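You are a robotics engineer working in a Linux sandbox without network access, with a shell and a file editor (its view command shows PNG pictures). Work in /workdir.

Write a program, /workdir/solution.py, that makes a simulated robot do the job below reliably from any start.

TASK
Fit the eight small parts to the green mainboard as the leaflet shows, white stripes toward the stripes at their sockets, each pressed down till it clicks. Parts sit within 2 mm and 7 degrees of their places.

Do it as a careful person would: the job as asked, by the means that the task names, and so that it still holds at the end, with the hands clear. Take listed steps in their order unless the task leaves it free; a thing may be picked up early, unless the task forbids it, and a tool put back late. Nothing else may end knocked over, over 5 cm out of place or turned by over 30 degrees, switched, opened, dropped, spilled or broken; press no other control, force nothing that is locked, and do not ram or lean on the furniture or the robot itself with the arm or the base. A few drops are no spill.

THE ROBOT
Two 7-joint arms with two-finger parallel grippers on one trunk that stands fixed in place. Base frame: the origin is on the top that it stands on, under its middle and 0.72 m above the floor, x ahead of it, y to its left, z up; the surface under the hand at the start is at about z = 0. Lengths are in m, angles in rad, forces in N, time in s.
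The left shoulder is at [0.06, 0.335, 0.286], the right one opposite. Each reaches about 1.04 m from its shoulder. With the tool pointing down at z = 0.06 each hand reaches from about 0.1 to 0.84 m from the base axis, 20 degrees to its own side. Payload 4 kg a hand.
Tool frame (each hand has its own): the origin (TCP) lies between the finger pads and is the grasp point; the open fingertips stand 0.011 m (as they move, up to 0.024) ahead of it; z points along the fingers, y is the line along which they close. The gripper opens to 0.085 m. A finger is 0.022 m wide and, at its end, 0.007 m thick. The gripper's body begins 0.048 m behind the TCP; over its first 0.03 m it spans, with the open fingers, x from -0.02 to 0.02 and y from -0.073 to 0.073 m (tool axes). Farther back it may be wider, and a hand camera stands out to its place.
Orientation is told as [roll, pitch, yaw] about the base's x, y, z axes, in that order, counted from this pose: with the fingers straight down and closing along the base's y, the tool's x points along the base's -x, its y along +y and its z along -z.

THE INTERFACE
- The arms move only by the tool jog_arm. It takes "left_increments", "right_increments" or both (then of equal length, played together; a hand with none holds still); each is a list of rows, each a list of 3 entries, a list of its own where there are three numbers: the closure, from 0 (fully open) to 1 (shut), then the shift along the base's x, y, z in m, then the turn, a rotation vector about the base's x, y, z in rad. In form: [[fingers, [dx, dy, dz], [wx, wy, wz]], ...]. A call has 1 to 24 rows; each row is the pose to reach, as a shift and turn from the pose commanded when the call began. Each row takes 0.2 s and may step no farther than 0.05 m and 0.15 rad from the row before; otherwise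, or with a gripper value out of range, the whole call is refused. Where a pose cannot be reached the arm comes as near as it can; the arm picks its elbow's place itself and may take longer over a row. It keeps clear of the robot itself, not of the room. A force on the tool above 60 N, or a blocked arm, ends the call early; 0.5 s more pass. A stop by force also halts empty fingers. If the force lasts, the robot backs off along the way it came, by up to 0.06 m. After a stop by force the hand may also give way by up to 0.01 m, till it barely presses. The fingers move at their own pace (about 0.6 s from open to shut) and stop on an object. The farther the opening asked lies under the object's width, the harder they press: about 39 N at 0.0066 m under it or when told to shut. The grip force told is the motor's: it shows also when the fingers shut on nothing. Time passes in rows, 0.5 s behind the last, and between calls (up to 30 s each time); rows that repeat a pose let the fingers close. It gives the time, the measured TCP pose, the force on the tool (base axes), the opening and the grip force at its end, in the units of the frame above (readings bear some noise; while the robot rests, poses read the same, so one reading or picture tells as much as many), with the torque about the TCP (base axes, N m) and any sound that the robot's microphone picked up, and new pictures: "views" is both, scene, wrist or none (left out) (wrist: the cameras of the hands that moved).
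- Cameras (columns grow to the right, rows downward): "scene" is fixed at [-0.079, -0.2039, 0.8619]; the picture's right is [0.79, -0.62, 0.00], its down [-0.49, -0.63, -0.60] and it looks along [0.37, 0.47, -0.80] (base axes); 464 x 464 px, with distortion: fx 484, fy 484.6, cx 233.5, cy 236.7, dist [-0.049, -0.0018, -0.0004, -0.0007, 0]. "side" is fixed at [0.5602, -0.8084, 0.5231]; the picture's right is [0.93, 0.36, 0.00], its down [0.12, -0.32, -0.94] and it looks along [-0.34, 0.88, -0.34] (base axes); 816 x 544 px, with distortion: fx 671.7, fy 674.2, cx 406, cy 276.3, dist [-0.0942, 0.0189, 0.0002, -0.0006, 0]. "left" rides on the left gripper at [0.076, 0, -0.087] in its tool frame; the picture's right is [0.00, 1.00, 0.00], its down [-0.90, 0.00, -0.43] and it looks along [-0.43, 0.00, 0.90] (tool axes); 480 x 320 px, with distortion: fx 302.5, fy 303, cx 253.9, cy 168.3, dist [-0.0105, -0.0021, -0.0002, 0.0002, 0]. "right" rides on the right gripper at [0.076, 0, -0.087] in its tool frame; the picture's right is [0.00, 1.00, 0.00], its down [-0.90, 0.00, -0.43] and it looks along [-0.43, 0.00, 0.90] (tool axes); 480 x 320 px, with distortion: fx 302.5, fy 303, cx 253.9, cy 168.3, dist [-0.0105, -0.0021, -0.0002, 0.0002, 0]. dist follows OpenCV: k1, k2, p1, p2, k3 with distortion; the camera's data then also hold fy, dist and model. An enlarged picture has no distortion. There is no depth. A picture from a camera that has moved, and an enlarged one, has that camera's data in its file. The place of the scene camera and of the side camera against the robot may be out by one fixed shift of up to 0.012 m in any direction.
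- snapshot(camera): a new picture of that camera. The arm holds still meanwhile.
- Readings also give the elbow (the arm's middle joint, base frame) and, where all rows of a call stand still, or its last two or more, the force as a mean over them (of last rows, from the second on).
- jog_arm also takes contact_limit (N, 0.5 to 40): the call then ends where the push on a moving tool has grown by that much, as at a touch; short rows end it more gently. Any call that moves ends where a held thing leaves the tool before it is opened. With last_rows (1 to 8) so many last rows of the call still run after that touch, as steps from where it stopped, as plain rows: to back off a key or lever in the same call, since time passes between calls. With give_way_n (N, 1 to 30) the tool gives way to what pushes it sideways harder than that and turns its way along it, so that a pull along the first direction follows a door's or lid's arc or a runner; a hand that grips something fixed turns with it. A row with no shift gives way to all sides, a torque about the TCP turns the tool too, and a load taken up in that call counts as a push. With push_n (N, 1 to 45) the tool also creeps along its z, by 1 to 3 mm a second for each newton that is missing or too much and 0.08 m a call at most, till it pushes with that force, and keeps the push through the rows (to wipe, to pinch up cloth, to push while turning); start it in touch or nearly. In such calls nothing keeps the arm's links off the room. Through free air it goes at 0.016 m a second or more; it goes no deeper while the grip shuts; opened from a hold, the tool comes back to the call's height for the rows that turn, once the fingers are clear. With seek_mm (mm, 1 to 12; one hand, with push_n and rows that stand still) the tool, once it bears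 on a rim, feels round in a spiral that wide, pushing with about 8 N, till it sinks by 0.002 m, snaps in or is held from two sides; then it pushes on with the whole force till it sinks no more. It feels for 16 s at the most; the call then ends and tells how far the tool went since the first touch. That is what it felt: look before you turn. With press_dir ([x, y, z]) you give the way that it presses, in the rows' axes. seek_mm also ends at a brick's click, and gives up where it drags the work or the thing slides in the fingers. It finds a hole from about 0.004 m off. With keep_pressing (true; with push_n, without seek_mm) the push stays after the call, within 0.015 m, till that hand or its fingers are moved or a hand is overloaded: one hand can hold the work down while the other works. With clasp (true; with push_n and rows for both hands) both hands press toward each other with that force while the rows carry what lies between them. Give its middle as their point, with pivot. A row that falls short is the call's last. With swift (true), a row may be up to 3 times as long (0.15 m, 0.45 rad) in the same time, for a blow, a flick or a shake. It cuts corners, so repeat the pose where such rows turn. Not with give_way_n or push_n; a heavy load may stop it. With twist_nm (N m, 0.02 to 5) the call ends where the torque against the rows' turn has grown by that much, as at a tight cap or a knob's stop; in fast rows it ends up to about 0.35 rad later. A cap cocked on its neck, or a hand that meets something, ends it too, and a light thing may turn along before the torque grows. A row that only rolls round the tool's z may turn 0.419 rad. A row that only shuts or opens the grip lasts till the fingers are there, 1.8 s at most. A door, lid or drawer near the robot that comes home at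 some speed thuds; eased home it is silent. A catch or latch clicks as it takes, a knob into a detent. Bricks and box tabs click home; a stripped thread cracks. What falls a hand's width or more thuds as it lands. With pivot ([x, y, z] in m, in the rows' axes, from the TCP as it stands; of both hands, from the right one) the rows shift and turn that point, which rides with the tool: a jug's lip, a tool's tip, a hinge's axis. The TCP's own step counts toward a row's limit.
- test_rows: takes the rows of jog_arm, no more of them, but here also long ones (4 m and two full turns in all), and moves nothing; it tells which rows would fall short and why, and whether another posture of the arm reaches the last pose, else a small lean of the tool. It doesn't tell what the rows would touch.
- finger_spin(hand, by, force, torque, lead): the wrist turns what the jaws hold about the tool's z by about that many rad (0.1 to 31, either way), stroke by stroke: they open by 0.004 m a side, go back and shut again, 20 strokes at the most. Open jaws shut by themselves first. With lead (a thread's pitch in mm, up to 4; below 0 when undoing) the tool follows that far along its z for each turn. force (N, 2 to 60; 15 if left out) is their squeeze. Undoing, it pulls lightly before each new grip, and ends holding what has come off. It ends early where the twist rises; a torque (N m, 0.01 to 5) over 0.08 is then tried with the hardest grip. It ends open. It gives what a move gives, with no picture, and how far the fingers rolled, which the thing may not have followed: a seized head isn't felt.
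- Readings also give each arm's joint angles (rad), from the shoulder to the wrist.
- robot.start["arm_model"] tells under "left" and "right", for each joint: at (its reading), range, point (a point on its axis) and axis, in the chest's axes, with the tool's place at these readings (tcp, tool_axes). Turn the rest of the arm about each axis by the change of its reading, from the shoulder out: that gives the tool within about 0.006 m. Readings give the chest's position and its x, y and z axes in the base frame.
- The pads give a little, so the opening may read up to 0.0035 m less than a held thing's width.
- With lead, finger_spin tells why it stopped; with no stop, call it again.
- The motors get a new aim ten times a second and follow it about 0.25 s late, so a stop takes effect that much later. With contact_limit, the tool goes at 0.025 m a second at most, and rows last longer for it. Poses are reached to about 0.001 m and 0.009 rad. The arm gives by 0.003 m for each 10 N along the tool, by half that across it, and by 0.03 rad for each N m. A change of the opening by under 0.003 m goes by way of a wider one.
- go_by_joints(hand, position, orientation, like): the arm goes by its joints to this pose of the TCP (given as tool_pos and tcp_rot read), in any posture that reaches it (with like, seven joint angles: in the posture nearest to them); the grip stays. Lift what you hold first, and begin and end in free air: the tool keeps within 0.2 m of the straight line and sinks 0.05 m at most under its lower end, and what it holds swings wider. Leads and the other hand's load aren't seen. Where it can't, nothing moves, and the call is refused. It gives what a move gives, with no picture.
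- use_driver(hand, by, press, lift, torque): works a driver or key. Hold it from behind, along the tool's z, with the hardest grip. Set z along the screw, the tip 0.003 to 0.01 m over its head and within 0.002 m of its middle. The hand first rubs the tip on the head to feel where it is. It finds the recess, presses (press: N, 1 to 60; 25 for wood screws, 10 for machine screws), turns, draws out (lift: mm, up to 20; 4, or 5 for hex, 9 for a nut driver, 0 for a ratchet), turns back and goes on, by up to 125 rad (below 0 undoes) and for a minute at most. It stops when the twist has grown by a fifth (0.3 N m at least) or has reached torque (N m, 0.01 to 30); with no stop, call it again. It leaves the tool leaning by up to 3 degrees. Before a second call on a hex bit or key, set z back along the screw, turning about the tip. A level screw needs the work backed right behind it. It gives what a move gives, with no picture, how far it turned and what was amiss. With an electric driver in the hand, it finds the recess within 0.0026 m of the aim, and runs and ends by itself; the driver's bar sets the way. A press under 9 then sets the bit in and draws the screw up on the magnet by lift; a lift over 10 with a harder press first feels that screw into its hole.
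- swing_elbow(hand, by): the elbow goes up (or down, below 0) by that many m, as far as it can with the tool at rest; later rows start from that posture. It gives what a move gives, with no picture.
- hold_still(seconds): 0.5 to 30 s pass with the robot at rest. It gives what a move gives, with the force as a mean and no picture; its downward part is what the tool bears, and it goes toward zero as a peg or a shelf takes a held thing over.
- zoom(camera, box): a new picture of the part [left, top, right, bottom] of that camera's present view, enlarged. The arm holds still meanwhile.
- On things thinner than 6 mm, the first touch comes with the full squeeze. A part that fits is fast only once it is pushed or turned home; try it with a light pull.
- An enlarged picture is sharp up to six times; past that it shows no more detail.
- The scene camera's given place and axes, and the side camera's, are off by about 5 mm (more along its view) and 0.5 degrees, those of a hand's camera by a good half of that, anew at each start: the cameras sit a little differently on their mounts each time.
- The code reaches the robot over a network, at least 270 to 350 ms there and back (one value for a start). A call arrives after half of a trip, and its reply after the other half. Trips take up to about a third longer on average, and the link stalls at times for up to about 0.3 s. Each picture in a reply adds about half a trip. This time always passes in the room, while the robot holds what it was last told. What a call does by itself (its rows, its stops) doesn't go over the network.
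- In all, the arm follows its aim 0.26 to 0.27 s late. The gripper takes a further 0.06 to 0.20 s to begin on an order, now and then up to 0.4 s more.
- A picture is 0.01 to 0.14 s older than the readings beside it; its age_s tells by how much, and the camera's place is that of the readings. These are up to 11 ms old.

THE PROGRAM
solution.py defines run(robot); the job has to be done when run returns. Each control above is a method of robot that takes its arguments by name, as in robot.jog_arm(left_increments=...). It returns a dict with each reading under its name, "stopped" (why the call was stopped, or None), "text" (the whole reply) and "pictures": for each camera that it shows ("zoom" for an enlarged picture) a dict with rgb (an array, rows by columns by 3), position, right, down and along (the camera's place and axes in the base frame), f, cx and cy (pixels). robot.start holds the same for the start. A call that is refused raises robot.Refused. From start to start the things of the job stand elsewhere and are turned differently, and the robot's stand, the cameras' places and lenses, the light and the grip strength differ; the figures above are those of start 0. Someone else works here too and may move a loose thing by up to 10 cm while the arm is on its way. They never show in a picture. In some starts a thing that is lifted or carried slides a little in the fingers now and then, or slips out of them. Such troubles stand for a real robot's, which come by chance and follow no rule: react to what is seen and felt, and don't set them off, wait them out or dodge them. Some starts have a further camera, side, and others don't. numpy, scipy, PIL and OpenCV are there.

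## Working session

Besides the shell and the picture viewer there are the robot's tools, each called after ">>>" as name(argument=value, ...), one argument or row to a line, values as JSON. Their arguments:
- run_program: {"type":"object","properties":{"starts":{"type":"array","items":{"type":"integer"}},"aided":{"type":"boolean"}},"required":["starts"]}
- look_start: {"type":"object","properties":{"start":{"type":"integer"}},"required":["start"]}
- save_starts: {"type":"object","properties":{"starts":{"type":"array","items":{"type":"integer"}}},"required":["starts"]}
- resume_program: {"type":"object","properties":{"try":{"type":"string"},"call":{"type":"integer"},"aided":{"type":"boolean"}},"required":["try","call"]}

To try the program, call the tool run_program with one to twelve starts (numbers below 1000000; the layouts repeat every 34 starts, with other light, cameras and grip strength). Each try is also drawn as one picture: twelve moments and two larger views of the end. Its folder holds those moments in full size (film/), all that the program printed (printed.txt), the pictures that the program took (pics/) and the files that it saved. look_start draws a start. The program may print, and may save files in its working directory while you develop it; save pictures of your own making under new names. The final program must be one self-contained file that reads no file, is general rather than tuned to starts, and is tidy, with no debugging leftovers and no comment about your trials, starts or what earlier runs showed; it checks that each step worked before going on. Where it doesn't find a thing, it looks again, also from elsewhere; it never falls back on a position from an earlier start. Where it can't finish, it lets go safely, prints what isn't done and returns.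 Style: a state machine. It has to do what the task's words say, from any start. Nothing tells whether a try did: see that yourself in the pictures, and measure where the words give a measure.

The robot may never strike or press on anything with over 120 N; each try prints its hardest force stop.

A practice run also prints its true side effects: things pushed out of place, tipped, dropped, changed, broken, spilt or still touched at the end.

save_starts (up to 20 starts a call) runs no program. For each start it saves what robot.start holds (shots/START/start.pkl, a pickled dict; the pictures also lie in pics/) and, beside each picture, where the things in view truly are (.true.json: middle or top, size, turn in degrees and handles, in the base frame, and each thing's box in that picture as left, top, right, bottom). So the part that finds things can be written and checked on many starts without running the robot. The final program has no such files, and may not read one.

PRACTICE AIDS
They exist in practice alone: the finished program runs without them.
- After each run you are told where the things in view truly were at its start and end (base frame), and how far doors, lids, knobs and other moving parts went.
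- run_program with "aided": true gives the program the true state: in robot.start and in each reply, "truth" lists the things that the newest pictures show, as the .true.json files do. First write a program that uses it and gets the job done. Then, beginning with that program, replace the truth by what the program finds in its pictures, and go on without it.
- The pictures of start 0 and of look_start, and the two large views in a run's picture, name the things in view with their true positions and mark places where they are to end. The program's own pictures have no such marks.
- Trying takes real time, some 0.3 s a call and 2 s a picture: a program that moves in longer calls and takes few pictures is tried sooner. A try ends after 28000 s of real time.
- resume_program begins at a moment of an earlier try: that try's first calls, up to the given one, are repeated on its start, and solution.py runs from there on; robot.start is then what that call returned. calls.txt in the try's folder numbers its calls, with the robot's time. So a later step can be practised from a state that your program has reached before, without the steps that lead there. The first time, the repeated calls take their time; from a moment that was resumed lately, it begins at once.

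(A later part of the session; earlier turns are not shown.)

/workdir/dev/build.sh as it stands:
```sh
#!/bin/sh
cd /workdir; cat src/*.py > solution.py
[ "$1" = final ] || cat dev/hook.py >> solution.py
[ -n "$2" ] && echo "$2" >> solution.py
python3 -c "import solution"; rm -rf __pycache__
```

```bash
cd /workdir; dev/build.sh final; sed -n 274,340p src/j_job.py; cat dev/stress.sh; cat dev/after.sh
```

```text
                views.append(view)
                guess = level(frame)
            if len(sightings) == 4:
                mount, board, misfits = calibrate_mount(sightings, guess)
                if misfits.max() < len(tools):
                    break
                del sightings[misfits.argmax()], views[misfits.argmax()]
        rig.mount[hand], bench.board = mount, board
        first, self.move = not self.calibrated, None
        self.calibrated.add(hand)
        if not first:
            return State.CHOOSE
        for view, (tool, _) in zip(views, sightings):
            view.frame = tool @ mount
        fixed = [rig.view(camera) for camera in rig.fixed_cameras if self.register(camera)]
        frame, agreement = locate_leaflet(fixed + views, board)
        if agreement > 0.1:
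            bench.leaflet = frame
        return State.SURVEY

    def survey(self):
        """Looks over the table from one station after another: first for all parts, later for those that are due."""
        bench, kind = self.bench, SOCKETS[self.open_sockets()[0]][0]
        sought, self.surveyed = {kind} if self.surveyed else set(KINDS), True
        targets = [apply(bench.board, (x, y, 0.02)) for x, y in STATIONS]
        if self.lost_near:
            targets = self.lost_near + sorted(targets, key=lambda target: level_distance(target, self.lost_near[0]))
        self.false_spots, self.lost_near = [], []
        distances = [0.36, 0.3, 0.25] if self.setbacks % 2 == 0 else [0.27, 0.22]
        for target in targets:
            hands = sorted(self.calibrated, key=lambda name: name != self.hand) + list(set(HANDS) - self.calibrated)
            if any(self.look_at(hand, target, distances) for hand in hands):
                self.take_stock(self.hand)
            if not self.missing(sought):
                return State.CHOOSE
        self.travel(self.hand, bench.parking[self.hand])
        for camera in self.rig.fixed_cameras:
            if self.missing(sought):
                self.take_stock(camera)
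        if not self.loose(kind):
            self.setbacks += 2 * (kind in self.strayed)
            self.strayed.add(kind)
            raise Setback(f"no {kind.name} was found")
        return State.CHOOSE

    def choose(self):
        """Plans the next transfer, in the leaflet's order."""
        self.move, self.taken_at, sockets = None, None, self.open_sockets()
        if not sockets or self.setbacks > MOST_SETBACKS:
            return State.FINISH
        if self.setbacks > SETBACKS_TO_RENEW * (self.renewals + 1):
            self.renewals += 1
            self.bench.loose, self.calibrated, self.surveyed, self.shunned = [], set(), False, []
            return State.CALIBRATE
        kind = SOCKETS[sockets[0]][0]
        if not self.loose(kind) or self.lost_near and self.missing([kind]):
            return State.SURVEY
        self.lost_near = []
        arms = {hand: (self.rig.joints(hand), OTHER_HAND_COST * ((hand != self.hand) + (hand not in self.calibrated)))
                for hand in HANDS}
        self.move = plan_transfer(self.bench, self.loose(kind), self.open_sockets(kind), arms, self.shunned)
        if self.move is None:
            self.lost_near = [self.loose(kind)[0].centre]
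            self.bench.loose.remove(self.loose(kind)[0])
            raise Setback(f"no way was found to take the {kind.name}")
        return State.REACH if self.move.hand in self.calibrated else State.CALIBRATE

#!/bin/sh
cd /workdir; cat src/*.py dev/hook.py dev/exp_drop.py > solution.py
echo "_SALT = ${1:-0}; _P = dict(dri=0.25, pro=0.5, rel=0.5, fla=0.5, mot=0.5, pow=0.5); $2" >> solution.py
python3 -c "import solution"; rm -rf __pycache__
#!/bin/sh
# after.sh RUN START FROMPATTERN NLINES
f=$(ls -d /workdir/runs/$(printf %03d $1)_start$2)/full.txt
n=$(grep -n -m1 -E "$3" $f | cut -d: -f1); n=$((n>${5:-6}?n-${5:-6}:1))
tail -n +$n $f | grep -v "spots \[\|^RECOVER t\|^CHOOSE t\|^RELEASE t\|^CHECK t\|refit_board" | sed -E 's/ cpu[0-9]+//; s/\[[0-9.]+s\] //; s/ +/ /g; s/0\.018000000000000002/.018/; s/stopped in row.*//; s/ module//; s/locate_//' | cut -c1-175 | head -$4
```

```bash
cd /workdir; for s in 156 152 140; do echo "=== $s"; cut -c1-150 runs/032_start$s/printed.txt | uniq -c | head -70; done
```

```text
=== 156
      1 GRASP: the fingers did not close on the driver module as planned
      1 EXP drop driver module hover at [261. 534. 151.] over board True
      1 INSERT: induced drop
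      1 EXP drop relay share 0.31 at [238. 455. 116.] over board True
      1 CARRY: induced drop
      1 GRASP: the hand does not get to its place
      1 REACH: the relay is no longer where it was
      1 SURVEY: no relay was found
      1 GRASP: the hand does not get to its place
      1 REACH: the relay is no longer where it was
      1 SURVEY: no relay was found
      1 GRASP: the hand does not get to its place
      1 REACH: the relay is no longer where it was
      1 SURVEY: no relay was found
      1 GRASP: the hand does not get to its place
      1 REACH: the relay is no longer where it was
      1 SURVEY: no relay was found
      1 GRASP: the hand does not get to its place
      1 REACH: the relay is no longer where it was
      1 SURVEY: no relay was found
      1 GRASP: the hand does not get to its place
      1 REACH: the relay is no longer where it was
      1 SURVEY: no relay was found
      1 GRASP: the hand does not get to its place
      1 REACH: the relay is no longer where it was
      1 SURVEY: no relay was found
      1 GRASP: the hand does not get to its place
      1 Not fitted: relay, flat fuse, motor connector, power connector
=== 152
      1 EXP drop driver module share 0.68 at [267. 423. 115.] over board True
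      1 CARRY: induced drop
      1 GRASP: the fingers did not close on the relay as planned
      1 EXP drop motor connector hover at [192. 329. 151.] over board True
      1 INSERT: induced drop
     12 SURVEY: no motor connector was found
      1 Not fitted: motor connector, power connector
=== 140
      1 EXP drop driver module share 0.97 at [334. 242. 131.] over board True
      1 CARRY: induced drop
      1 EXP drop processor module hover at [281. 306. 161.] over board True
      1 INSERT: induced drop
      1 EXP drop motor connector share 0.89 at [305. 254. 127.] over board True
      1 CARRY: induced drop
      9 REACH: the motor connector is no longer where it was
      1 GRASP: the fingers did not close on the motor connector as planned
     10 REACH: the motor connector is no longer where it was
      1 LIFT: the motor connector has left its place in the fingers
      1 EXP drop power connector share 0.24 at [194. 129. 116.] over board False
      1 CARRY: induced drop
      1 All eight parts are fitted.
```

```bash
cd /workdir; sed -n 1,290p src/h_plan.py
```

```text
# ---------------------------------------------------------------- grips

PAD_HALF, PAD_CORNER = 11 * MM, 2 * MM
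CELL = 0.7 * MM
MOST_TILT = math.radians(62)
ROOMY, TIGHT = 9 * MM, 4 * MM   # how much wider than the part the fingers open
RISE = 0.012                    # a part first goes straight up by this much


@dataclasses.dataclass
class Grip:
    tool: np.ndarray    # the tool's pose in the part's frame
    width: float
    spare: float = TIGHT
    flaw: float = 0.0
    family: tuple = ()  # grips of one family differ only in where the pads lie


@functools.cache
def side_view(kind, axis):
    """Cells that the part covers when seen along an axis, and its extent along that axis in each."""
    shape, plane = kind.shape, [other for other in range(3) if other != axis]
    lines = [np.arange(low + CELL / 2, high, CELL) for low, high in shape.bounds[:, plane].T]
    cells = np.stack(np.meshgrid(*lines), -1).reshape(-1, 1, 2)
    inside = np.all((cells >= shape.low[:, plane]) & (cells <= shape.high[:, plane]), axis=2)
    covered = inside.any(1)
    points = np.zeros((covered.sum(), 3))
    points[:, plane] = cells[covered, 0]
    return (points, np.where(inside, shape.low[:, axis], np.inf).min(1)[covered],
            np.where(inside, shape.high[:, axis], -np.inf).max(1)[covered])


def grips_for(kind, frame):
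    """The ways to pinch a part that lies at this pose, with the fingertips clear of what it lies on."""
    return grips_at(kind, tuple(frame[2, :3].round(3)), round(-(kind.shape.corners @ frame[2, :3]).min(), 4))


@functools.lru_cache(maxsize=40)
def grips_at(kind, up, height):
    """The grips for a part whose origin is at this height, with `up` told in the part's frame."""
    up, grips = np.array(up), []
    for axis, degrees in itertools.product(range(3), range(0, 360, 10)):
        closing = np.eye(3)[axis]
        ahead = turn(math.radians(degrees) * closing) @ (X if axis == 2 else -Z)
        if abs(up[axis]) > 0.6 or -up @ ahead < math.cos(MOST_TILT):
            continue
        side = np.cross(closing, ahead)
        points, low, high = side_view(kind, axis)
        depth, across = points @ ahead, points @ side
        for offset in np.median(across) + np.array([0, -3, 3, -5, 5, -6, 6, -7, 7, -8, 8, -10, 10]) * MM:
            corner = height + offset * up @ side - (PAD_HALF - PAD_CORNER) * abs(up @ side)
            deepest = PAD_CORNER + (corner - PAD_CORNER - 0.9 * MM) / -(up @ ahead)
            for tip in np.unique(np.minimum(deepest, depth.min() + np.array([6, 8.5, 11, 14, 17, 21]) * MM)):
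                outside = np.hypot(np.maximum(np.abs(across - offset) - PAD_HALF + PAD_CORNER, 0),
                                   np.maximum(depth - tip + PAD_CORNER, 0)) - PAD_CORNER
                near = outside < 1.2 * MM
                if not near.any():
                    continue
                first, last = low[near].min(), high[near].max()
                held = (outside < 0) & (low < first + 0.4 * MM) & (high > last - 0.4 * MM)
                area = held.sum() * (CELL / MM) ** 2
                if area < 7:
                    continue
                lever = abs(across[held].mean() - offset) + np.linalg.norm(points[held, :2].mean(0))
                widest = near & (low < first + 0.1 * MM)
                overhang = abs(across[widest].mean() - offset) - (PAD_HALF - 2.8 * MM)
                flaw = (-0.6 * math.log(min(area / 130, 1)) + (0.03 * lever + 0.5 * max(overhang, 0)) / MM
                        + (0, 0.1, 1)[axis])
                origin = (tip - tip_reach(last - first)) * ahead + offset * side + (first + last) / 2 * closing
                grips += [Grip(pose(origin, np.column_stack([flip * side, flip * closing, ahead])),
                               round(last - first, 4), ROOMY, flaw, (axis, degrees, flip)) for flip in (1, -1)]
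    return grips


def presses_for(kind, frame):
    """The ways to set the shut fingertips on top of a part that lies at this pose."""
    balls, grips = hand_balls(0.0), []
    spot = apply(frame, kind.middle) * (1, 1, 0) + apply(frame, kind.shape.corners)[:, 2].max() * Z
    leans = [(0, 0), (0.3, 0), (-0.3, 0)] + [(0, pitch) for pitch in (0.3, 0.5, -0.3, -0.4, -0.55, -0.7)]
    for degrees, lean, offset in itertools.product(range(0, 360, 15), leans, (0 * X, X, -X, Y, -Y)):
        heading = turn(math.radians(degrees) * Z)
        rotation = heading @ TOOL_DOWN @ turn((*lean, 0))
        undersides = balls[:, :3] @ rotation.T - balls[:, 3:] * Z
        foot = undersides[undersides[:, 2] < undersides[:, 2].min() + 1e-6].mean(0)
        tool = pose(spot + 0.004 * heading @ offset - foot, rotation)
        grips.append(Grip(inverse(frame) @ tool, 0.0, MM, 0.6 * offset.any(), (degrees, lean)))
    return grips


def stand_off(tool):
    """Where the hand waits before and after it grips or releases at this tool pose."""
    return shifted(tool, (RISE + 0.025) * Z - 0.04 * tool[:3, 2])


# ---------------------------------------------------------------- the bench


@dataclasses.dataclass(eq=False)
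class Part:
    kind: Kind
    frame: np.ndarray
    agreement: float = 0.0

    @property
    def centre(self):
        return apply(self.frame, self.kind.shape.centre)


class Bench:
    """What is known to stand where."""

    def __init__(self):
        self.board = self.leaflet = None
        self.loose, self.seated, self.parking = [], set(), {}
        self.slides = []    # from where and in which direction the part that is due has been drawn

    def seat(self, socket):
        kind, _, x, y, _, _, top = SOCKETS[socket]
        return self.board @ pose((x * MM, y * MM, top * MM - kind.plug))

    def seats(self, socket):
        seat = self.seat(socket)
        return [seat, seat @ pose(rotation=HALF_TURN)] if SOCKETS[socket][0].symmetric else [seat]

    def fitted_bodies(self, without=None):
        return [(SOCKETS[socket][0].rough, self.seat(socket)) for socket in self.seated - {without}]

    def bodies(self):
        """The board and the parts in it, as a camera sees them."""
        return [(BOARD, self.board), (BASE_PLATE, self.board)] + self.fitted_bodies()

    def beside_board(self, place):
        """How far a place lies outside the plate that carries the board."""
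        return np.max(np.abs(apply(inverse(self.board), place)[..., :2]) - BASE_PLATE.size[:2] / 2, axis=-1)

    def grounds(self, place):
        """The heights at which a part seen at this place may rest."""
        outside = self.beside_board(place)
        if outside < -0.009:
            return [PCB_TOP * MM, 0.026]
        return [0.0] if outside > 0.009 else [0.0, BASE_PLATE.bounds[1, 2]]

    def standing_blocks(self):
        """The tall things that stand still. The work space ends a fixed way from the board."""
        blocks = list(ROBOT_BLOCKS)
        if self.board is not None:
            blocks += [block(self.board, *limits) for limits in BEYOND_WORK_SPACE]
        if self.leaflet is not None:
            blocks.append(block(self.leaflet, (-0.21, 0, -0.17), (0.21, 0.297, 0), 0.008))
        return blocks

    def tall_blocks(self, hand):
        """What the whole arm has to mind while the other one is parked."""
        return self.standing_blocks() + arm_blocks(other_hand(hand), self.parking[other_hand(hand)])

    def low_blocks(self, without=None):
        """What only the hand comes near: the board, its fittings and the parts."""
        play = np.array([0.6, 0.6, 0]) * MM
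        blocks = [block(self.board, (-0.103, -0.065, 0), (0.103, 0.065, 0.0065)),
                  block(self.board, (-0.086, -0.056, 0), (0.086, 0.056, (PCB_TOP - 0.3) * MM))]
        blocks += [block(self.board, *np.reshape(chip[1:7], (2, 3)) * MM) for chip in CHIPS]
        blocks += [block(self.board @ pose((x * MM, y * MM, 0)), (-0.003, -0.003, 0), (0.003, 0.003, top * MM), 2 * MM)
                   for x, y, top in STUDS]
        for socket, (kind, _, x, y, width, depth, top) in enumerate(SOCKETS):
            half = np.array([width, depth, 0]) / 2 * MM + play
            blocks.append(block(self.board @ pose((x * MM, y * MM, 0)), -half, half + top * MM * Z))
            if socket in self.seated:
                blocks.append(block(self.seat(socket), *(kind.shape.bounds + [-play, play])))
        return blocks + self.part_blocks(without)

    def part_blocks(self, without):
        return [block(part.frame, *part.kind.shape.bounds, 1.5 * MM) for part in self.loose if part is not without]


# ---------------------------------------------------------------- postures and routes

CLUTTER = block(pose(), (-3, -3, -1), (3, 3, 0.035))


def clearance(hand, joints, balls, tall, low=()):
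    """Least distance from the arm, the hand and its load to the obstacles and to the arm itself."""
    elbow, wrist, tool = forward(hand, joints)
    centres = carried(tool, balls)
    return np.minimum.reduce([gap(*arm_balls(hand, elbow, wrist), tall), gap(centres, balls[:, 3], tall + list(low)),
                              own_gap(hand, elbow, centres, balls[:, 3])])


def arm_costs(hand, tools, tall):
    """Cost and final joints (move, posture) of straight moves given by their poses (move, pose)."""
    joints, balls = postures(hand, tools), hand_balls(0.03)
    room = joint_room(joints).min(1)
    leap = np.abs(np.diff(joints, axis=1)).max(axis=(1, 3), initial=0)
    cost = np.full(room.shape, np.inf)
    move, posture = np.nonzero((room > 0.07) & (leap < 0.7))
    if len(move):
        chosen = joints[move, :, posture]
        elbow, wrist, tool = forward(hand, chosen)
        space = np.minimum(gap(*arm_balls(hand, elbow, wrist), tall),
                           own_gap(hand, elbow, carried(tool, balls), balls[:, 3])).min(1)
        straight_wrist = np.abs(chosen[..., 5]).min(1)
        cost[move, posture] = np.where(space > 0.004, 0.4 * np.abs(SWIVELS[posture])
                                       + 4 * np.maximum(0.3 - room[move, posture], 0)
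                                       + 4 * np.maximum(0.3 - straight_wrist, 0)
                                       + 20 * np.maximum(0.04 - space, 0), np.inf)
    return cost, joints[:, -1]


def swing(first, second):
    """How far apart two postures are; the roll of the hand counts little."""
    return np.linalg.norm((first - second) * (1, 1, 0.8, 0.8, 0.5, 0.6, 0.25), axis=-1)


def parking_posture(hand, blocks, board, joints):
    """A posture with the hand held high on its own side, as far from the board as there is room."""
    side = np.sign(SHOULDER[hand][1])
    options = np.array([np.array([side * heading, lean, 0, bend, 0, 1.7, 0]) * SENSE[hand]
                        for heading in np.arange(0, 1.9, 0.15) for lean in (0, -0.25) for bend in (1.0, 1.3)])
    options[:, 6] = np.clip(joints[6], -2.6, 2.6)
    space = clearance(hand, options, hand_balls(FULL_OPENING), blocks)
    away = np.linalg.norm(forward(hand, options)[2][:, :3, 3] - board[:3, 3], axis=1)
    return options[np.argmax(10 * np.minimum(space, 0.07) + away)]


def route(hand, start, goal, balls, tall, low):
    """Postures that lead from start to goal with room to spare, or None (a lazy road map)."""
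    low = low + [CLUTTER]
    random = np.random.default_rng(0)
    ends = np.array([start, goal])
    end_space = clearance(hand, ends, balls, tall, low)

    def free(first, second):
        path = np.linspace(first, second, int(np.abs(second - first).max() / 0.04) + 3)
        from_ends = np.abs(path[:, None] - ends).max(-1)
        margin = np.minimum((end_space - 0.003 + 0.04 * from_ends).min(1), 0.015)
        return np.all(clearance(hand, path, balls, tall, low) > margin)

    if free(start, goal):
        return [goal]
    for spread in (0.25, 0.5, 0.9):
        shares = np.clip(random.uniform(-0.3, 1.3, (500, 1)), 0, 1)
        nodes = start + shares * (goal - start) + random.normal(0, spread, (500, 7)) * random.uniform(0.3, 1, (500, 1))
        nodes = nodes[(joint_room(nodes) > 0.1) & (clearance(hand, nodes, balls, tall, low) > 0.02)]
        nodes = np.vstack([ends, nodes[:200]])
        lengths, checked = swing(nodes[:, None], nodes) + 0.25, set()
        while len(checked) < 700:
            before = dijkstra(lengths, indices=1, return_predecessors=True)[1]
            if before[0] < 0:
                break
            chain = [0]
            while chain[-1] != 1:
                chain.append(before[chain[-1]])
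            for edge in zip(chain, chain[1:]):
                if edge not in checked:
                    checked.add(edge)
                    if not free(*nodes[list(edge)]):
                        lengths[edge] = lengths[edge[::-1]] = 0
                        break
            else:
                return list(nodes[chain[1:]])
    return None


def sight_is_clear(eyes, targets, blocks):
    """Whether the lines from the eyes to the targets pass the blocks."""
    eyes, targets = np.broadcast_arrays(eyes, targets)
    return gap(np.moveaxis(np.linspace(eyes, targets, 60), 0, -2), 0, blocks) > 0.004


def viewpoints(hand, target, distances, tall):
    """Costs and postures from which the hand's camera looks at a target."""
    tools = []
    for distance, yaw, pitch, roll in itertools.product(distances, np.radians(np.arange(0, 360, 30)),
                                                        (0, 0.35, -0.3, 0.7), (0, -0.35, 0.35)):
        rotation = turn(yaw * Z) @ TOOL_DOWN @ turn(pitch * Y) @ turn(roll * X)
        tools.append(pose(target - rotation @ apply(NOMINAL_MOUNT, distance * unit(Z - 0.1 * Y)), rotation))
    tools, balls = np.array(tools), hand_balls(FULL_OPENING)
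    eyes = (tools @ NOMINAL_MOUNT)[:, :3, 3]
    steepness = unit(eyes - target)[:, 2]
    usable = (gap(carried(tools, balls), balls[:, 3], tall + [CLUTTER]) > 0.025) & (steepness > 0.7)
    usable &= sight_is_clear(eyes, target + 0.005 * Z, tall)
    if not usable.any():
        return np.zeros(0), np.zeros((0, 7))
    cost, joints = arm_costs(hand, tools[usable, None], tall)
    cost += 3 * (1 - steepness[usable, None])
    return cost[np.isfinite(cost)], joints[np.isfinite(cost)]


# ---------------------------------------------------------------- plans for moving a part

STAGING_COST, OTHER_HAND_COST, DEAD_END = 2.0, 0.7, 20.0
```

```bash
cd /workdir; sed -n 290,540p src/h_plan.py
```

```text
STAGING_COST, OTHER_HAND_COST, DEAD_END = 2.0, 0.7, 20.0
EASY, HARD = 5.5, 11.0  # the costs above which setting a part down, or sliding it, is considered
TWISTS = (-1.5, -1.1, -0.7, -0.35, 0.35, 0.7, 1.1, 1.5)
SLIDES = ([(length, 0, 24) for length in (0.04, 0.022, 0.01)]   # length, twist and number of directions
          + [(length, yaw, count) for length, count in ((0, 1), (0.005, 4)) for yaw in TWISTS])
SLIDE_SCALE = (1, 1, 1, 0.012, 0.012, 0.012)


@dataclasses.dataclass
class Transfer:
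    cost: float
    part: Part
    hand: str
    grip: Grip
    goal: np.ndarray    # where the part is to go
    socket: int         # None if it is only to be set down
    joints: np.ndarray  # the posture at the first stand-off


def cheapest(transfers):
    return min(filter(None, transfers), key=lambda transfer: transfer.cost, default=None)


def pad_costs(grips, frame, blocks, spare=None):
    """How badly each grip suits a part at this pose, as far as the hand alone goes."""
    tools = frame @ np.reshape([grip.tool for grip in grips], (-1, 4, 4))
    openings = np.reshape([(grip.width, spare or grip.spare) for grip in grips], (-1, 2))
    tilt = np.arccos(np.clip(-tools[:, 2, 2], -1, 1))
    cost = np.full(len(grips), np.inf)
    for opening in np.unique(openings[tilt < MOST_TILT], axis=0):
        rows, balls = np.flatnonzero((openings == opening).all(1) & (tilt < MOST_TILT)), hand_balls(*opening)
        centres = carried(tools[rows], balls)
        space = gap(centres, balls[:, 3], blocks[1:])
        over_table = (centres[..., 2] - balls[:, 3]).min(1)
        cost[rows] = np.where((space > 0) & (over_table > 0.3 * MM),
                              0.25 * np.maximum(3 - space / MM, 0) + 0.8 * tilt[rows], np.inf)
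    return cost


def visit_costs(hand, kind, grips, frame, tall, low, spare=None):
    """Cost and stand-off joints (grip, posture) of going to a part's pose and away again."""
    tools = frame @ np.array([grip.tool for grip in grips])
    away = np.array([stand_off(tool)[:3, 3] - tool[:3, 3] - RISE * Z for tool in tools])
    shifts = np.stack([0 * away, 0 * away + RISE / 2 * Z] + [RISE * Z + share * away for share in (0, 0.2, 0.5, 1)], 1)
    line = poses(tools[:, None, :3, 3] + shifts, tools[:, None, :3, :3])
    cost, joints = arm_costs(hand, line[:, [0, -1]], tall)
    load = load_balls(kind, frame)
    for row in np.flatnonzero(np.isfinite(cost).any(1)):
        balls = hand_balls(grips[row].width, spare or grips[row].spare)
        space = gap(carried(line[row], balls), balls[:, 3], tall + low).min()
        if grips[row].width:
            space = min(space, gap(load[:, :3] + shifts[row, 2:, None], load[:, 3], low).min() + 3 * MM)
        cost[row] += 0 if space > 0 else np.inf
    return cost, joints


class Handling:
    """The ways to take one part from a pose, with the arms as they stand."""

    def __init__(self, bench, part, frame, arms, shunned=(), holds=grips_for):
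        self.bench, self.part, self.frame, self.arms, self.shunned = bench, part, frame, arms, shunned
        self.low, self.neighbours = bench.low_blocks(without=part), bench.part_blocks(without=part)
        self.blocks = bench.standing_blocks() + self.low
        grips = holds(part.kind, frame)
        grips = [grip if np.isfinite(cost) else dataclasses.replace(grip, spare=TIGHT, flaw=grip.flaw + 1)
                 for grip, cost in zip(grips, pad_costs(grips, frame, self.blocks))]
        costs = pad_costs(grips, frame, self.blocks)
        self.grips = [grip for grip, cost in zip(grips, costs) if np.isfinite(cost)]
        self.costs = costs[np.isfinite(costs)] + [grip.flaw for grip in self.grips]
        self.picks = {}

    def pick_costs(self, hand, rows):
        fresh = [row for row in rows if (hand, row) not in self.picks]
        if fresh:
            cost, joints = visit_costs(hand, self.part.kind, [self.grips[row] for row in fresh], self.frame,
                                       self.bench.tall_blocks(hand), self.low)
            eyes = np.array([stand_off(self.frame @ self.grips[row].tool) @ NOMINAL_MOUNT[:, 3] for row in fresh])
            blind = ~sight_is_clear(eyes[:, :3], apply(self.frame, self.part.kind.shape.centre), self.neighbours)
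            self.picks.update(zip([(hand, row) for row in fresh], zip(cost + 1.5 * blind[:, None], joints)))
        return map(np.array, zip(*[self.picks[hand, row] for row in rows]))

    def to(self, goal, socket=None, limit=np.inf, via=()):
        """The best transfer straight to a goal, by way of the poses `via`, that costs less than the limit, or None."""
        costs = self.costs + 1.3 * np.max([pad_costs(self.grips, frame, self.blocks, TIGHT)
                                           for frame in (*via, goal)], axis=0)
        families = {self.grips[row].family: row for row in np.argsort(-costs) if costs[row] < limit}
        rows, best = np.array(list(families.values()), int), None
        for hand, (joints, surcharge) in self.arms.items() if len(rows) else ():
            pick, pick_joints = self.pick_costs(hand, rows)
            pick = pick + 0.1 * swing(pick_joints, joints) + costs[rows, None] + surcharge
            pick += [[1.5 * self.shunned.count((hand, self.grips[row].family))] for row in rows]
            hopeful = np.flatnonzero(pick.min(1) < limit)
            if not len(hopeful):
                continue
            grips, pick, pick_joints = [self.grips[row] for row in rows[hopeful]], pick[hopeful], pick_joints[hopeful]
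            put, put_joints = visit_costs(hand, self.part.kind, grips, goal,
                                          self.bench.tall_blocks(hand), self.low, TIGHT)
            total = pick + (put[:, None] + 0.2 * swing(pick_joints[:, :, None], put_joints[:, None])).min(2)
            row, posture = np.unravel_index(total.argmin(), total.shape)
            if total[row, posture] < limit:
                limit = total[row, posture]
                best = Transfer(limit, self.part, hand, grips[row], goal, socket, pick_joints[row, posture])
        return best

    def fitting(self, sockets, limit):
        """The best transfer straight into one of the sockets, or None."""
        best = None
        for socket in sockets:
            for seat in self.bench.seats(socket):
                best = self.to(seat, socket, best.cost if best else limit) or best
        return best

    def next_step(self, sockets, limit):
        """The best transfer into a socket or, failing that, into a better rest on the same spot."""
        kind, stages = self.part.kind, stages_left(self.part.kind, self.frame)
        if not stages:
            return self.fitting(sockets[:1], limit)
        place, best = apply(self.frame, kind.shape.centre) * (1, 1, 0), None
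        for rest in rests_at(self.bench, kind, place, range(stages)):
            best = self.to(leaning(kind, rest, self.frame), limit=best.cost if best else limit) or best
        return best

    def staging(self, sockets):
        """The best transfer to a place on the table from which the part is easier to fit, or None."""
        kind, stages, best = self.part.kind, stages_left(self.part.kind, self.frame), None
        for choice in (range(stages), [stages]):
            for place in free_places(self.bench, self.part):
                for rest in rests_at(self.bench, kind, place, choice):
                    extra = STAGING_COST + 2 * STAGING_COST * stages_left(kind, rest)
                    limit = (best.cost if best else 3 * DEAD_END) - extra
                    first = self.to(leaning(kind, rest, self.frame), limit=limit - 0.5)
                    if first is not None:
                        second = Handling(self.bench, self.part, rest, self.arms).next_step(sockets, limit - first.cost)
                        first.cost += extra + (second.cost if second else DEAD_END)
                        best = cheapest([best, first])
                if best and best.cost < HARD - 1 + 2 * STAGING_COST * stages:
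                    return best
        return best


def stages_left(kind, frame):
    """How often a part that lies so is set down before it is fitted: the stripe must first be on top."""
    if kind.symmetric:
        return 0 if abs(frame[2, 1]) > 0.8 or frame[2, 2] > 0.8 else 1
    return 0 if frame[2, 2] > 0.8 else 1 if frame[2, 2] > -0.6 else 2


def rests_at(bench, kind, place, stages):
    """The poses in which a part may be set down at a place, with so many stages left."""
    rests = [rest for rest in kind.rests if stages_left(kind, rest) in stages
             and (abs(rest[2, 1]) > 0.8 or not kind.symmetric)]
    return [pose(place, bench.board[:3, :3] @ turn(yaw * Z)) @ rest
            for rest in rests for yaw in np.radians(np.arange(0, 360, 45))]


def leaning(kind, rest, frame):
    """A resting pose tipped toward the way the part lies at `frame`, but only so far that it falls back."""
    up = rest[:3, :3] @ frame[2, :3]
    toward, corners, middle = unit(up * (1, 1, 0)), apply(rest, kind.shape.corners), apply(rest, kind.middle)
    feet = corners[corners[:, 2] < 0.2 * MM]
    heel = feet[np.argmin(feet @ toward)]
    angle = min(0.55 * math.atan2((middle - heel) @ toward, middle[2]), math.acos(np.clip(up[2], -1, 1)))
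    tipped = nudged(rest, np.r_[0, 0, 0, angle * np.cross(toward, Z)], heel)
    return shifted(tipped, -apply(tipped, kind.shape.corners)[:, 2].min() * Z)


def handiness(bench, part, places):
    """How well each place suits a part: roomy and at an easy reach. Less than 0 where it is cramped."""
    room = gap(places[:, None], 0, bench.low_blocks(without=part))
    tall_room = gap(places[:, None], 0, bench.standing_blocks()[1:])
    span = np.min([np.abs(np.linalg.norm((places - shoulder)[:, :2], axis=1) - 0.45)
                   for shoulder in SHOULDER.values()], axis=0)
    cramped = (room < part.kind.shape.radius + 0.015) | (tall_room < 0.06)
    return 2 * np.minimum(room, 0.06) + np.minimum(tall_room, 0.16) - 0.5 * span + 0.5 - cramped


def free_places(bench, part):
    """Roomy places on the table near the board, the handiest first."""
    grid = np.stack(np.meshgrid(np.arange(-0.25, 0.26, 0.025), np.arange(-0.15, 0.16, 0.025), [0.02]), -1)
    places = apply(bench.board, grid.reshape(-1, 3))
    merit = handiness(bench, part, places) - 0.1 * np.linalg.norm(places - part.centre, axis=1)
    chosen = []
    for row in np.argsort(-merit):
        if merit[row] > 0 and all(np.linalg.norm(places[row] - other) > 0.09 for other in chosen):
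            chosen.append(places[row])
    return [place * (1, 1, 0) for place in chosen[:5]]


def sliding(bench, part, arms):
    """The best way to draw or twist a part with the fingertips so that it lies handier, or None.

    Directions in which it has stuck at this place are avoided.
    """
    handling = Handling(bench, part, part.frame, arms, holds=presses_for)
    steps = np.array([np.r_[turn(heading * Z) @ (length * X), yaw * Z]
                      for length, yaw, count in SLIDES for heading in np.linspace(0, math.tau, count, endpoint=False)])
    paths = np.array([[nudged(part.frame, share * step, part.centre) for share in np.linspace(0, 1, 9)]
                      for step in steps])
    load, ends = load_balls(part.kind, np.eye(4)), part.centre + steps[:, :3]
    room = gap(carried(paths, load), load[:, 3], handling.blocks[1:])
    grips = grips_for(part.kind, part.frame)
    ease = np.array([pad_costs(grips, goal, handling.blocks, TIGHT).min(initial=np.inf) for goal in paths[:, -1]])
    merit = (handiness(bench, part, ends) + 3 * np.minimum(room[:, -1], 0.03) + 0.4 / (1 + ease)
             + 2 * np.minimum(bench.beside_board(ends), 0) + 2 * np.linalg.norm(steps[:, :3], axis=1))
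    for start, step in bench.slides:
        if np.linalg.norm(start - part.centre) < 0.008:
            merit -= 0.15 * np.maximum(unit(steps * SLIDE_SCALE) @ unit(step * SLIDE_SCALE), 0) ** 4
    merit -= 0.2 * (room.min(1) < np.minimum(room[:, 0] - MM, 0.004))
    for row in [row for row in np.argsort(-merit) if room[row].min() > min(room[row, 0] - 2 * MM, 0.004)][:25]:
        transfer = handling.to(paths[row, -1], via=paths[row, 2:-1:2])
        if transfer:
            return transfer
    return None


def resting_place(bench, hand, part, grip, joints):
    """A free pose on the table for a part that is held with this grip, and the posture over it."""
    kind, tall, low, options = part.kind, bench.tall_blocks(hand), bench.low_blocks(), []
    hanging = pose(rotation=TOOL_DOWN) @ inverse(grip.tool)
    rests = [rest for place in free_places(bench, part) for rest in rests_at(bench, kind, place, range(3))]
    for rest, tipped in itertools.product(rests, (False, True)):
        goal = shifted(leaning(kind, rest, hanging) if tipped else rest, 1.5 * MM * Z)
        extra = pad_costs([grip], goal, tall + low)[0] + tipped + 4 * stages_left(kind, rest)
        if np.isfinite(extra):
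            cost, postures_there = visit_costs(hand, kind, [grip], goal, tall, low)
            cost = cost[0] + extra + 0.3 * swing(postures_there[0], joints)
            options.append((cost.min(), shifted(goal, -1.5 * MM * Z), postures_there[0, cost.argmin()]))
    cost, goal, posture = min(options, key=lambda option: option[0], default=(np.inf, None, None))
    return (goal, posture) if np.isfinite(cost) else None


def plan_transfer(bench, parts, sockets, arms, shunned):
    """The next transfer: into a socket if that is easy enough, else to a better place first."""
    handlings = [Handling(bench, part, part.frame, arms, shunned) for part in parts]
    best = None
    for handling in handlings:
        if not stages_left(handling.part.kind, handling.frame):
            best = handling.fitting(sockets, best.cost if best else np.inf) or best
    if best is None or best.cost > EASY:
        best = cheapest([best] + [handling.staging(sockets) for handling in handlings])
    if best is None or best.part.kind is FUSE and best.cost + len(shunned) > HARD + 2 * len(bench.slides):
        best = cheapest(sliding(bench, part, arms) for part in parts) or best
    return best
```

```bash
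cd /workdir; dev/after.sh 32 156 "does not get to its place" 45 22; echo ======; dev/after.sh 32 152 "EXP drop motor" 50 4; echo =====; dev/after.sh 32 140 "EXP drop motor" 50 2
```

```text
 part #78 relay at [257. 585. 12.] [.018, 0.026] -> c [255.8 565.6 33.9] 0.9] yaw 85.6 tilt 115.1 a 0.11
 part #80 relay at [251. 501. 12.] [.018, 0.026] -> c [263.3 500.4 34.2] .7] yaw 179.8 tilt 174.8 a 0.10
 part #82 relay at [ 96. 284. 11.] [0.0] -> c [109.8 292.7 13. ] 3. ] yaw -84.6 tilt 90.0 a 0.41
 part #83 fuse holder at [ 96. 284. 11.] [0.0] -> c [101.5 288.5 6.5] 0. ] yaw -148.6 tilt 0.0 a 0.16
 plan_transfer relay left socket None cost 12.2 (0, 230, 1) tilt 40/40 tip [ 0. 9.6 10.3] goal [ 72.5 780.7 13. ] yaw -90.3 tilt 90.0
REACH t529.4
 part #84 relay at [110. 293. 13.] [0.0] -> c [110.3 292.9 12.9] 2.9] yaw -83.7 tilt 90.0 a 0.48
 part #85 fuse holder at [110. 293. 13.] [0.0] -> c [112.3 297.9 6.5] 0. ] yaw -80.9 tilt 0.0 a 0.20
GRASP t544.6
 t549.9 jog {'contact_limit': 5} err [10.1 1. 23.3] rot 0.004 F [-0.2, -0.1, 0.1] w 0.0327 
 t550.9 jog {'contact_limit': 6} err [ 7.9 1. 17.5] rot 0.002 F [-0.2, 0.1, 0.0] w 0.0327 
 t551.9 jog {'contact_limit': 6} err [ 6. 0.7 13.4] rot 0.001 F [-0.9, -1.2, 1.4] w 0.0327 
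 t552.9 jog {'contact_limit': 6} err [ 5. 0.6 11.1] rot 0.001 F [-0.2, 0.2, 0.0] w 0.0327 
 t554.1 jog {'contact_limit': 3} err [ 0. 0. 34.2] rot 0.000 F [0.0, -0.2, -0.3] w 0.0327 
 t555.1 jog {} err [ 6. 0.7 -3. ] rot 0.000 F [1.4, 0.1, -0.2] w 0.0327 
 t561.6 jog {} err [ 5.1 1.2 -2.2] rot 0.002 F [0.8, -0.8, -1.2] w 0.0327 
 t562.6 jog {'contact_limit': 3} err [ 5.4 1.2 -2.5] rot 0.000 F [-1.0, 0.1, -0.2] w 0.0327 
 t563.6 jog {} err [ 5.6 0.9 -2.8] rot 0.000 F [0.4, 1.0, 0.0] w 0.0327 
GRASP: the hand does not get to its place
 t565.6 jog {} err [-26.2 -3.2 -67.5] rot 0.001 F [0.0, 0.2, 0.3] w 0.0327 
SURVEY t565.6
 part #88 relay at [102. 294. 11.] [0.0] -> c [110.5 292.8 13. ] 3. ] yaw -83.4 tilt 90.0 a 0.40
 part #89 fuse holder at [102. 294. 11.] [0.0] -> c [102.9 294. 6.5] 0. ] yaw -173.6 tilt 0.0 a 0.15
 plan_transfer relay left socket None cost 12.4 (0, 230, -1) tilt 40/40 tip [ 0. 9.6 10.3] goal [ 39.5 780.8 13. ] yaw 89.7 tilt 90.0
REACH t574.7
 part #90 relay at [110. 293. 13.] [0.0] -> c [110.7 292.6 13. ] 3. ] yaw -85.5 tilt 90.0 a 0.19
 part #92 relay at [102. 294. 11.] [0.0] -> c [110.7 292.8 13. ] 3. ] yaw -83.9 tilt 90.0 a 0.20
REACH: the relay is no longer where it was
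SURVEY t583.0
 part #94 relay at [100. 292. 11.] [0.0] -> c [110.4 293.2 13. ] 3. ] yaw -84.9 tilt 90.0 a 0.25
 part #96 relay at [151. 479. 12.] [.018, 0.026] -> c [181.9 448.4 42.6] 26.1] yaw -91.2 tilt 4.4 a 0.07
 part #97 relay at [247. 525. 12.] [.018, 0.026] -> c [228.8 490.2 46.1] 1.6] yaw -87.1 tilt 29.1 a 0.09
 part #98 relay at [207. 499. 12.] [.018, 0.026] -> c [215.6 462. 31. ] 31. ] yaw 0.0 tilt 90.0 a 0.10
 part #102 relay at [251. 481. 12.] [.018, 0.026] -> c [255.3 484.8 37.9] 7.5] yaw 179.7 tilt 88.5 a 0.07
 part #103 relay at [155. 537. 12.] [.018, 0.026] -> c [187.6 550.4 42.5] 26. ] yaw 89.7 tilt 1.2 a 0.11
 part #104 relay at [253. 561. 12.] [.018, 0.026] -> c [259.1 561. 33. ] .9] yaw 128.1 tilt 103.5 a 0.05
 part #105 relay at [203. 479. 12.] [.018, 0.026] -> c [219.4 485.2 42. ] . ] yaw -178.0 tilt 89.8 a 0.06
 part #106 relay at [255. 587. 12.] [.018, 0.026] -> c [262.4 570.8 29.9] 0. ] yaw 175.1 tilt 90.5 a 0.09
 part #107 relay at [229. 475. 12.] [.018, 0.026] -> c [240.3 467.4 31. ] 32.2] yaw 0.4 tilt 94.4 a 0.05
 part #109 relay at [159. 575. 12.] [.018, 0.026] -> c [170.3 562.5 39.5] .1] yaw -179.9 tilt 88.6 a 0.14
 part #110 relay at [257. 637. 12.] [.018, 0.026] -> c None a 0.00
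 part #113 relay at [159. 635. 12.] [.018, 0.026] -> c [179.9 643.1 34.6] 18.1] yaw 68.6 tilt 1.4 a 0.08
 part #115 relay at [179. 631. 12.] [.018, 0.026] -> c [201.9 610.3 48.5] 33.3] yaw -3.1 tilt 23.1 a 0.16
 part #116 relay at [251. 509. 12.] [.018, 0.026] -> c [251.3 538.9 39.3] 39.8] yaw -2.1 tilt 91.9 a 0.05
 part #117 relay at [251. 545. 12.] [.018, 0.026] -> c [252.6 572.9 34.5] 17.9] yaw 89.9 tilt 1.2 a 0.24
======
CARRY t753.5
ALIGN t759.1
 held #99 d [-0.34 0.04 0.41] rot [-0.004 0.021 0.004] a 0.46 | c [172.6 333. 44. ] .5] yaw -90.6 tilt 1.3 prior c [173. 333. 44.4]
 t771.8 jog {} err [ 1. -1.8 1.8] rot 0.002 F [0.6, -0.8, 1.1] w 0.0242 
EXP drop motor connector hover at [192. 329. 151.] over board True
 t773.2 jog {} err [ 1.1 -1.6 2. ] rot 0.002 F [-0.2, -1.1, -0.7] w 0.0242 
 t775.1 jog {} err [ 1. -1.6 2. ] rot 0.002 F [0.0, -0.5, -0.4] w 0.0003 
INSERT: induced drop
 t776.9 jog {} err [ 1. -1.6 2. ] rot 0.002 F [-0.9, -0.2, -0.1] w 0.0241 
SURVEY t776.9
 part #110 motor connector at [183. 405. 12.] [.018, 0.026] -> c [188.1 429.3 29.9] .2] yaw 179.8 tilt 167.1 a 0.14
 t849.8 joints {} err [ 0.8 -1. -0.2] rot 0.003 F [-0.4, 0.9, 0.5] w 0.085 [ 0.33 -0. 0.33 0. 0. 0. 0. ]
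 part #112 motor connector at [201. 279. 12.] [.018, 0.026] -> c [185.9 302.8 36.4] 25.8] yaw 138.6 tilt 2.9 a 0.07
 part #115 motor connector at [195. 393. 12.] [.018, 0.026] -> c [209.6 407.6 35.4] 6.5] yaw -68.5 tilt 96.0 a 0.12
 part #120 motor connector at [155. 399. 12.] [.018, 0.026] -> c [169.5 435.3 25.5] .9] yaw -173.9 tilt 86.6 a 0.14
 part #122 motor connector at [203. 301. 12.] [.018, 0.026] -> c [169.5 220. 36.3] 25.8] yaw 93.3 tilt 1.9 a 0.12
SURVEY: no motor connector was found
SURVEY t907.8
 part #124 motor connector at [195. 405. 12.] [.018, 0.026] -> c None a 0.00
 part #129 motor connector at [177. 297. 12.] [.018, 0.026] -> c [175.6 291.6 25.6] .1] yaw 179.5 tilt 176.3 a 0.13
 part #139 motor connector at [155. 399. 12.] [.018, 0.026] -> c [169.7 434.9 25. ] .4] yaw -175.4 tilt 86.5 a 0.15
 part #141 motor connector at [203. 301. 12.] [.018, 0.026] -> c [169.5 220. 36.3] 25.8] yaw 93.3 tilt 1.9 a 0.12
SURVEY: no motor connector was found
SURVEY t1005.8
 part #143 motor connector at [195. 409. 12.] [.018, 0.026] -> c [193.1 428. 40.5] .7] yaw 144.3 tilt 107.9 a 0.16
 part #157 motor connector at [155. 399. 12.] [.018, 0.026] -> c [169.8 434.9 25. ] .4] yaw -175.6 tilt 86.6 a 0.15
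 part #159 motor connector at [203. 301. 12.] [.018, 0.026] -> c [169.5 220. 36.3] 25.8] yaw 93.4 tilt 2.0 a 0.12
SURVEY: no motor connector was found
CALIBRATE t1097.9
 calibrate_mount mount [ 0.3 -1.7 0.7] [-4. -4.2 2.8] board [204.9 355.1 -0.4] yaw -90.3 tilt 0.1 scatter [1.5 2.3 1.1 0.6]
 leaflet [468. 421. 135.] [399.7 426.7 3.2] yaw -95.0 tilt 62.5 a 0.34
SURVEY t1145.8
 part #167 power connector at [305. 317. 12.] [0.0] -> c [306. 316. 10.5] 0. ] yaw 69.5 tilt 0.0 a 0.60
 part #168 fuse holder at [174. 495. 12.] [0.0] -> c [171.9 505.5 6.5] 0. ] yaw -90.7 tilt 0.0 a 0.74
 part #169 motor connector at [193. 415. 12.] [.018, 0.026] -> c [191.6 427.9 28. ] 8.5] yaw 152.0 tilt 92.7 a 0.14
 part #174 motor connector at [177. 297. 12.] [.018, 0.026] -> c [193.5 299.6 29.6] 25.9] yaw 77.1 tilt 69.6 a 0.15
 part #184 motor connector at [189. 399. 12.] [.018, 0.026] -> c [212.3 437. 29.1] 27.7] yaw 66.0 tilt 82.5 a 0.17
 part #185 motor connector at [155. 399. 12.] [.018, 0.026] -> c [169.5 435. 24.7] .1] yaw -175.2 tilt 86.6 a 0.15
 part #187 motor connector at [203. 301. 12.] [.018, 0.026] -> c [168.9 219.5 36.5] 26. ] yaw 93.1 tilt 2.1 a 0.12
SURVEY: no motor connector was found
SURVEY t1261.2
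 part #189 motor connector at [165. 411. 12.] [.018, 0.026] -> c [175.9 429. 28.2] 17.6] yaw -0.2 tilt 1.9 a 0.26
 part #190 motor connector at [197. 403. 12.] [.018, 0.026] -> c [210.5 390.5 30.6] 7] yaw -173.4 tilt 162.6 a 0.05
 part #195 motor connector at [177. 297. 12.] [.018, 0.026] -> c [193.4 299.6 31. ] .6] yaw 103.0 tilt 110.0 a 0.16
 part #205 motor connector at [155. 399. 12.] [.018, 0.026] -> c [169.6 435. 24.7] .1] yaw -175.3 tilt 86.5 a 0.15
 part #207 motor connector at [203. 301. 12.] [.018, 0.026] -> c [168.9 219.5 36.5] 26. ] yaw 93.3 tilt 2.2 a 0.12
SURVEY: no motor connector was found
SURVEY t1386.9
 part #209 motor connector at [197. 403. 12.] [.018, 0.026] -> c [210. 390.6 31.1] 1] yaw -172.2 tilt 161.4 a 0.06
 part #210 motor connector at [165. 411. 12.] [.018, 0.026] -> c [169.3 428.1 29.9] 19.7] yaw -1.5 tilt 13.2 a 0.28
=====
 held #80 d [-1.45 -0.07 1.36] rot [-0.001 -0.042 -0.001] a 0.53 | c [418.1 425.4 84.7] 2] yaw -179.2 tilt 2.4 prior c [418.1 423.6 85.5]
CARRY t626.7
EXP drop motor connector share 0.89 at [305. 254. 127.] over board True
CARRY: induced drop
SURVEY t636.9
 part #82 motor connector at [329. 235. 12.] [.018, 0.026] -> c [332.9 248.4 38.8] 9.4] yaw 132.2 tilt 93.1 a 0.30
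 plan_transfer motor connector left socket None cost 6.3 (1, 300, -1) tilt 34/39 tip [-7.9 -0. 12. ] goal [253.5 79.6 3.3] yaw -134.8 tilt 21.2
REACH t646.3
 part #83 motor connector at [333. 248. 39.] [.018, 0.026] -> c [327.4 253.8 28.1] 7.3] yaw -39.2 tilt 85.5 a 0.20
 part #85 motor connector at [287. 249. 12.] [.018, 0.026] -> c [339.1 258.5 37.8] 7.4] yaw -72.5 tilt 87.8 a 0.27
 part #86 motor connector at [233. 311. 12.] [0.0, np.float64(0.006)] -> c [263.3 291. 11.4] 1. ] yaw -79.0 tilt 87.7 a 0.04
REACH: the motor connector is no longer where it was
SURVEY t661.9
 part #88 motor connector at [327. 265. 12.] [.018, 0.026] -> c [333.9 250.9 35.5] .2] yaw -144.0 tilt 88.1 a 0.25
 part #89 motor connector at [337. 243. 12.] [.018, 0.026] -> c [336. 252.4 36.1] 6.2] yaw 142.2 tilt 90.8 a 0.22
 part #93 motor connector at [291. 313. 12.] [.018, 0.026] -> c None a 0.00
 part #95 motor connector at [274. 199. 12.] [.018, 0.026] -> c [260.3 183.6 27.8] 27.9] yaw 28.7 tilt 90.3 a 0.10
 part #99 motor connector at [263. 305. 12.] [.018, 0.026] -> c None a 0.00
 part #102 motor connector at [277. 327. 12.] [.018, 0.026] -> c [245.8 315. 30.2] 9.9] yaw -77.4 tilt 13.0 a 0.03
 t756.5 joints {} err [-0.3 -0.6 0.6] rot 0.002 F [-0.5, 0.0, -0.1] w 0.0853 [-0.21 0. -0.21 -0.01 0.01 0. -0.01]
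 part #108 power connector at [168. 101. 11.] [0.0] -> c [175. 121.1 10.5] 0. ] yaw -126.0 tilt 0.0 a 0.55
 part #109 motor connector at [369. 303. 12.] [0.0, np.float64(0.006)] -> c [361.4 304.2 13.5] 2.5] yaw -82.2 tilt 84.4 a 0.28
 part #110 motor connector at [283. 277. 12.] [.018, 0.026] -> c [275.2 248. 33.5] 5.1] yaw -89.5 tilt 98.5 a 0.28
 part #111 motor connector at [333. 283. 12.] [.018, 0.026] -> c [354.1 282.9 30. ] 6.9] yaw 132.3 tilt 73.0 a 0.25
 part #112 motor connector at [348. 201. 12.] [.018, 0.026] -> c [345.6 192.6 36.1] .6] yaw -128.2 tilt 76.3 a 0.20
 part #113 motor connector at [301. 329. 12.] [.018, 0.026] -> c [276.4 296.9 37.4] 7.2] yaw 177.1 tilt 12.7 a 0.30
 plan_transfer motor connector right socket 6 cost 2.2 (0, 350, -1) tilt 5/10 tip [ 0. 1.1 15.5] goal [274.6 233. 19.3] yaw -90.2 tilt 0.1
REACH t792.7
 part #114 motor connector at [276. 297. 37.] [.018, 0.026] -> c [261.9 282.9 30.7] 20.8] yaw 89.8 tilt 19.9 a 0.14
 part #116 motor connector at [339. 235. 12.] [.018, 0.026] -> c [335.2 246.1 36.5] 5.5] yaw 110.5 tilt 84.4 a 0.40
REACH: the motor connector is no longer where it was
 plan_transfer motor connector right socket None cost 0.1 (255, (0, 0)) tilt 0/0 tip [-3.3 9.7 12.7] goal [365.5 242.1 35.5] yaw 110.5 tilt 84.4
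REACH t822.7
 part #117 motor connector at [335. 246. 36.] [.018, 0.026] -> c [332.3 247.3 36.8] 6.8] yaw 101.7 tilt 90.0 a 0.31
 plan_transfer motor connector right socket None cost 10.7 (2, 340, 1) tilt 4/4 tip [-5. 1.9 10.5] goal [243.4 77.1 11.5] yaw 89.8 tilt 90.0
REACH t842.9
 part #119 motor connector at [332. 247. 37.] [.018, 0.026] -> c [334.7 247.4 37.8] 8.1] yaw -72.7 tilt 91.5 a 0.37
 part #121 power connector at [175. 121. 11.] [0.0] -> c [167.9 103.8 10.5] 0. ] yaw -126.2 tilt 0.0 a 0.65
 plan_transfer motor connector left socket None cost 13.5 (2, 330, 1) tilt 61/11 tip [ 2.9 6.5 10.5] goal [244. 84.9 11.9] yaw 46.3 tilt 90.5
REACH t856.6
 t878.3 joints {} err [0.1 0.1 0. ] rot 0.005 F [-0.6, -0.1, -0.7] w 0.0298 [ 0.17 -0. 0.18 0. -0.01 0. 0.01]
 part #122 motor connector at [335. 247. 38.] [.018, 0.026] -> c [333.9 247.5 36.2] 7.4] yaw 109.0 tilt 96.4 a 0.33
 plan_transfer motor connector left socket None cost 13.0 (2, 230, 1) tilt 54/30 tip [-5.3 4.7 10.5] goal [249.7 90. 12.6] yaw 38.1 tilt 92.3
REACH t889.8
 part #124 motor connector at [334. 248. 36.] [.018, 0.026] -> c [333.9 250.5 41.2] .1] yaw -151.4 tilt 89.4 a 0.36
 part #126 power connector at [168. 104. 11.] [0.0] -> c [169.2 103.6 10.5] 0. ] yaw -125.1 tilt 0.0 a 0.61
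 plan_transfer motor connector left socket None cost 5.9 (1, 60, 1) tilt 29/39 tip [ 9.4 -0. 9.4] goal [254. 80.6 3.2] yaw -90.1 tilt 20.8
REACH t907.4
 part #127 motor connector at [334. 250. 41.] [.018, 0.026] -> c [329. 255.4 42.6] .5] yaw -29.5 tilt 105.6 a 0.34
 plan_transfer motor connector right socket None cost 9.1 (1, 280, -1) tilt 27/59 tip [-5.8 -0. 9. ] goal [253.3 79.9 3.5] yaw 179.1 tilt 21.5
```

```bash
cd /workdir; ls runs/032_start152 runs/032_start152/film | head -40; cat dev/show.py; ls runs/032_start152/pics | grep png | sed -n 98,116p; python3 dev/show.py 32.152:101 102 103 104 105 106
```

```text
runs/032_start152:
calls.txt
film
film.png
full.txt
log.pkl
pics
printed.txt
solution.py

runs/032_start152/film:
00_0s.png
01_82s.png
02_140s.png
03_286s.png
04_560s.png
05_852s.png
06_1006s.png
07_1334s.png
08_1690s.png
09_1986s.png
10_2131s.png
11_2252s.png
from common import *
g=load('a','b','c','d','e','f','g','h','i'); globals().update({k:v for k,v in g.items() if k[0]!='_'})
KN={k.name:k for k in KINDS+(HOLDER,)}
def log(run):
    n,_,s=str(run).partition('.')
    return pickle.load(open(glob.glob(f'/workdir/runs/{int(n):03d}_start{s or "*"}/log.pkl')[0],'rb'))
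def mkview(e):
    cover=[(finger_shape(max(0,2*(-y-0.008))),f) for y,f in e['hand']]
    return View(e['pic'],e['frame'],cover)
if __name__=='__main__':
    ims=[]; run=None
    for a in sys.argv[1:]:
        if ':' in a: run,a=a.split(':'); L=log(run)['log']
        raw=a.endswith('r'); e=L[int(a.rstrip('r'))]; v=mkview(e)
        if e.get('fit') is None or raw: im=np.clip(np.float32(e['pic']['rgb'])*130/np.median(v.rgb.max(-1)),0,255).astype('u1')
        else: im=overlay(g,v,KN[e['kind']].shape if 'kind' in e else BOARD,e['fit'])
        if im.shape[0]>320: s=min(480/im.shape[1],320/im.shape[0]); im=cv2.resize(im,None,fx=s,fy=s,interpolation=cv2.INTER_AREA)
        cv2.putText(im,f'{run}:{a}',(4,14),0,.5,(255,255,0),1); ims.append(im)
    if os.path.exists('/workdir/view/a.png'): os.remove('/workdir/view/a.png')
    sheet(ims,3)
363_right.png
365_zoom.png
366_right.png
373_zoom.png
377_zoom.png
391_right.png
393_right.png
395_right.png
397_right.png
399_right.png
402_right.png
404_right.png
406_right.png
408_right.png
411_right.png
412_zoom.png
422_left.png
423_zoom.png
425_left.png
```

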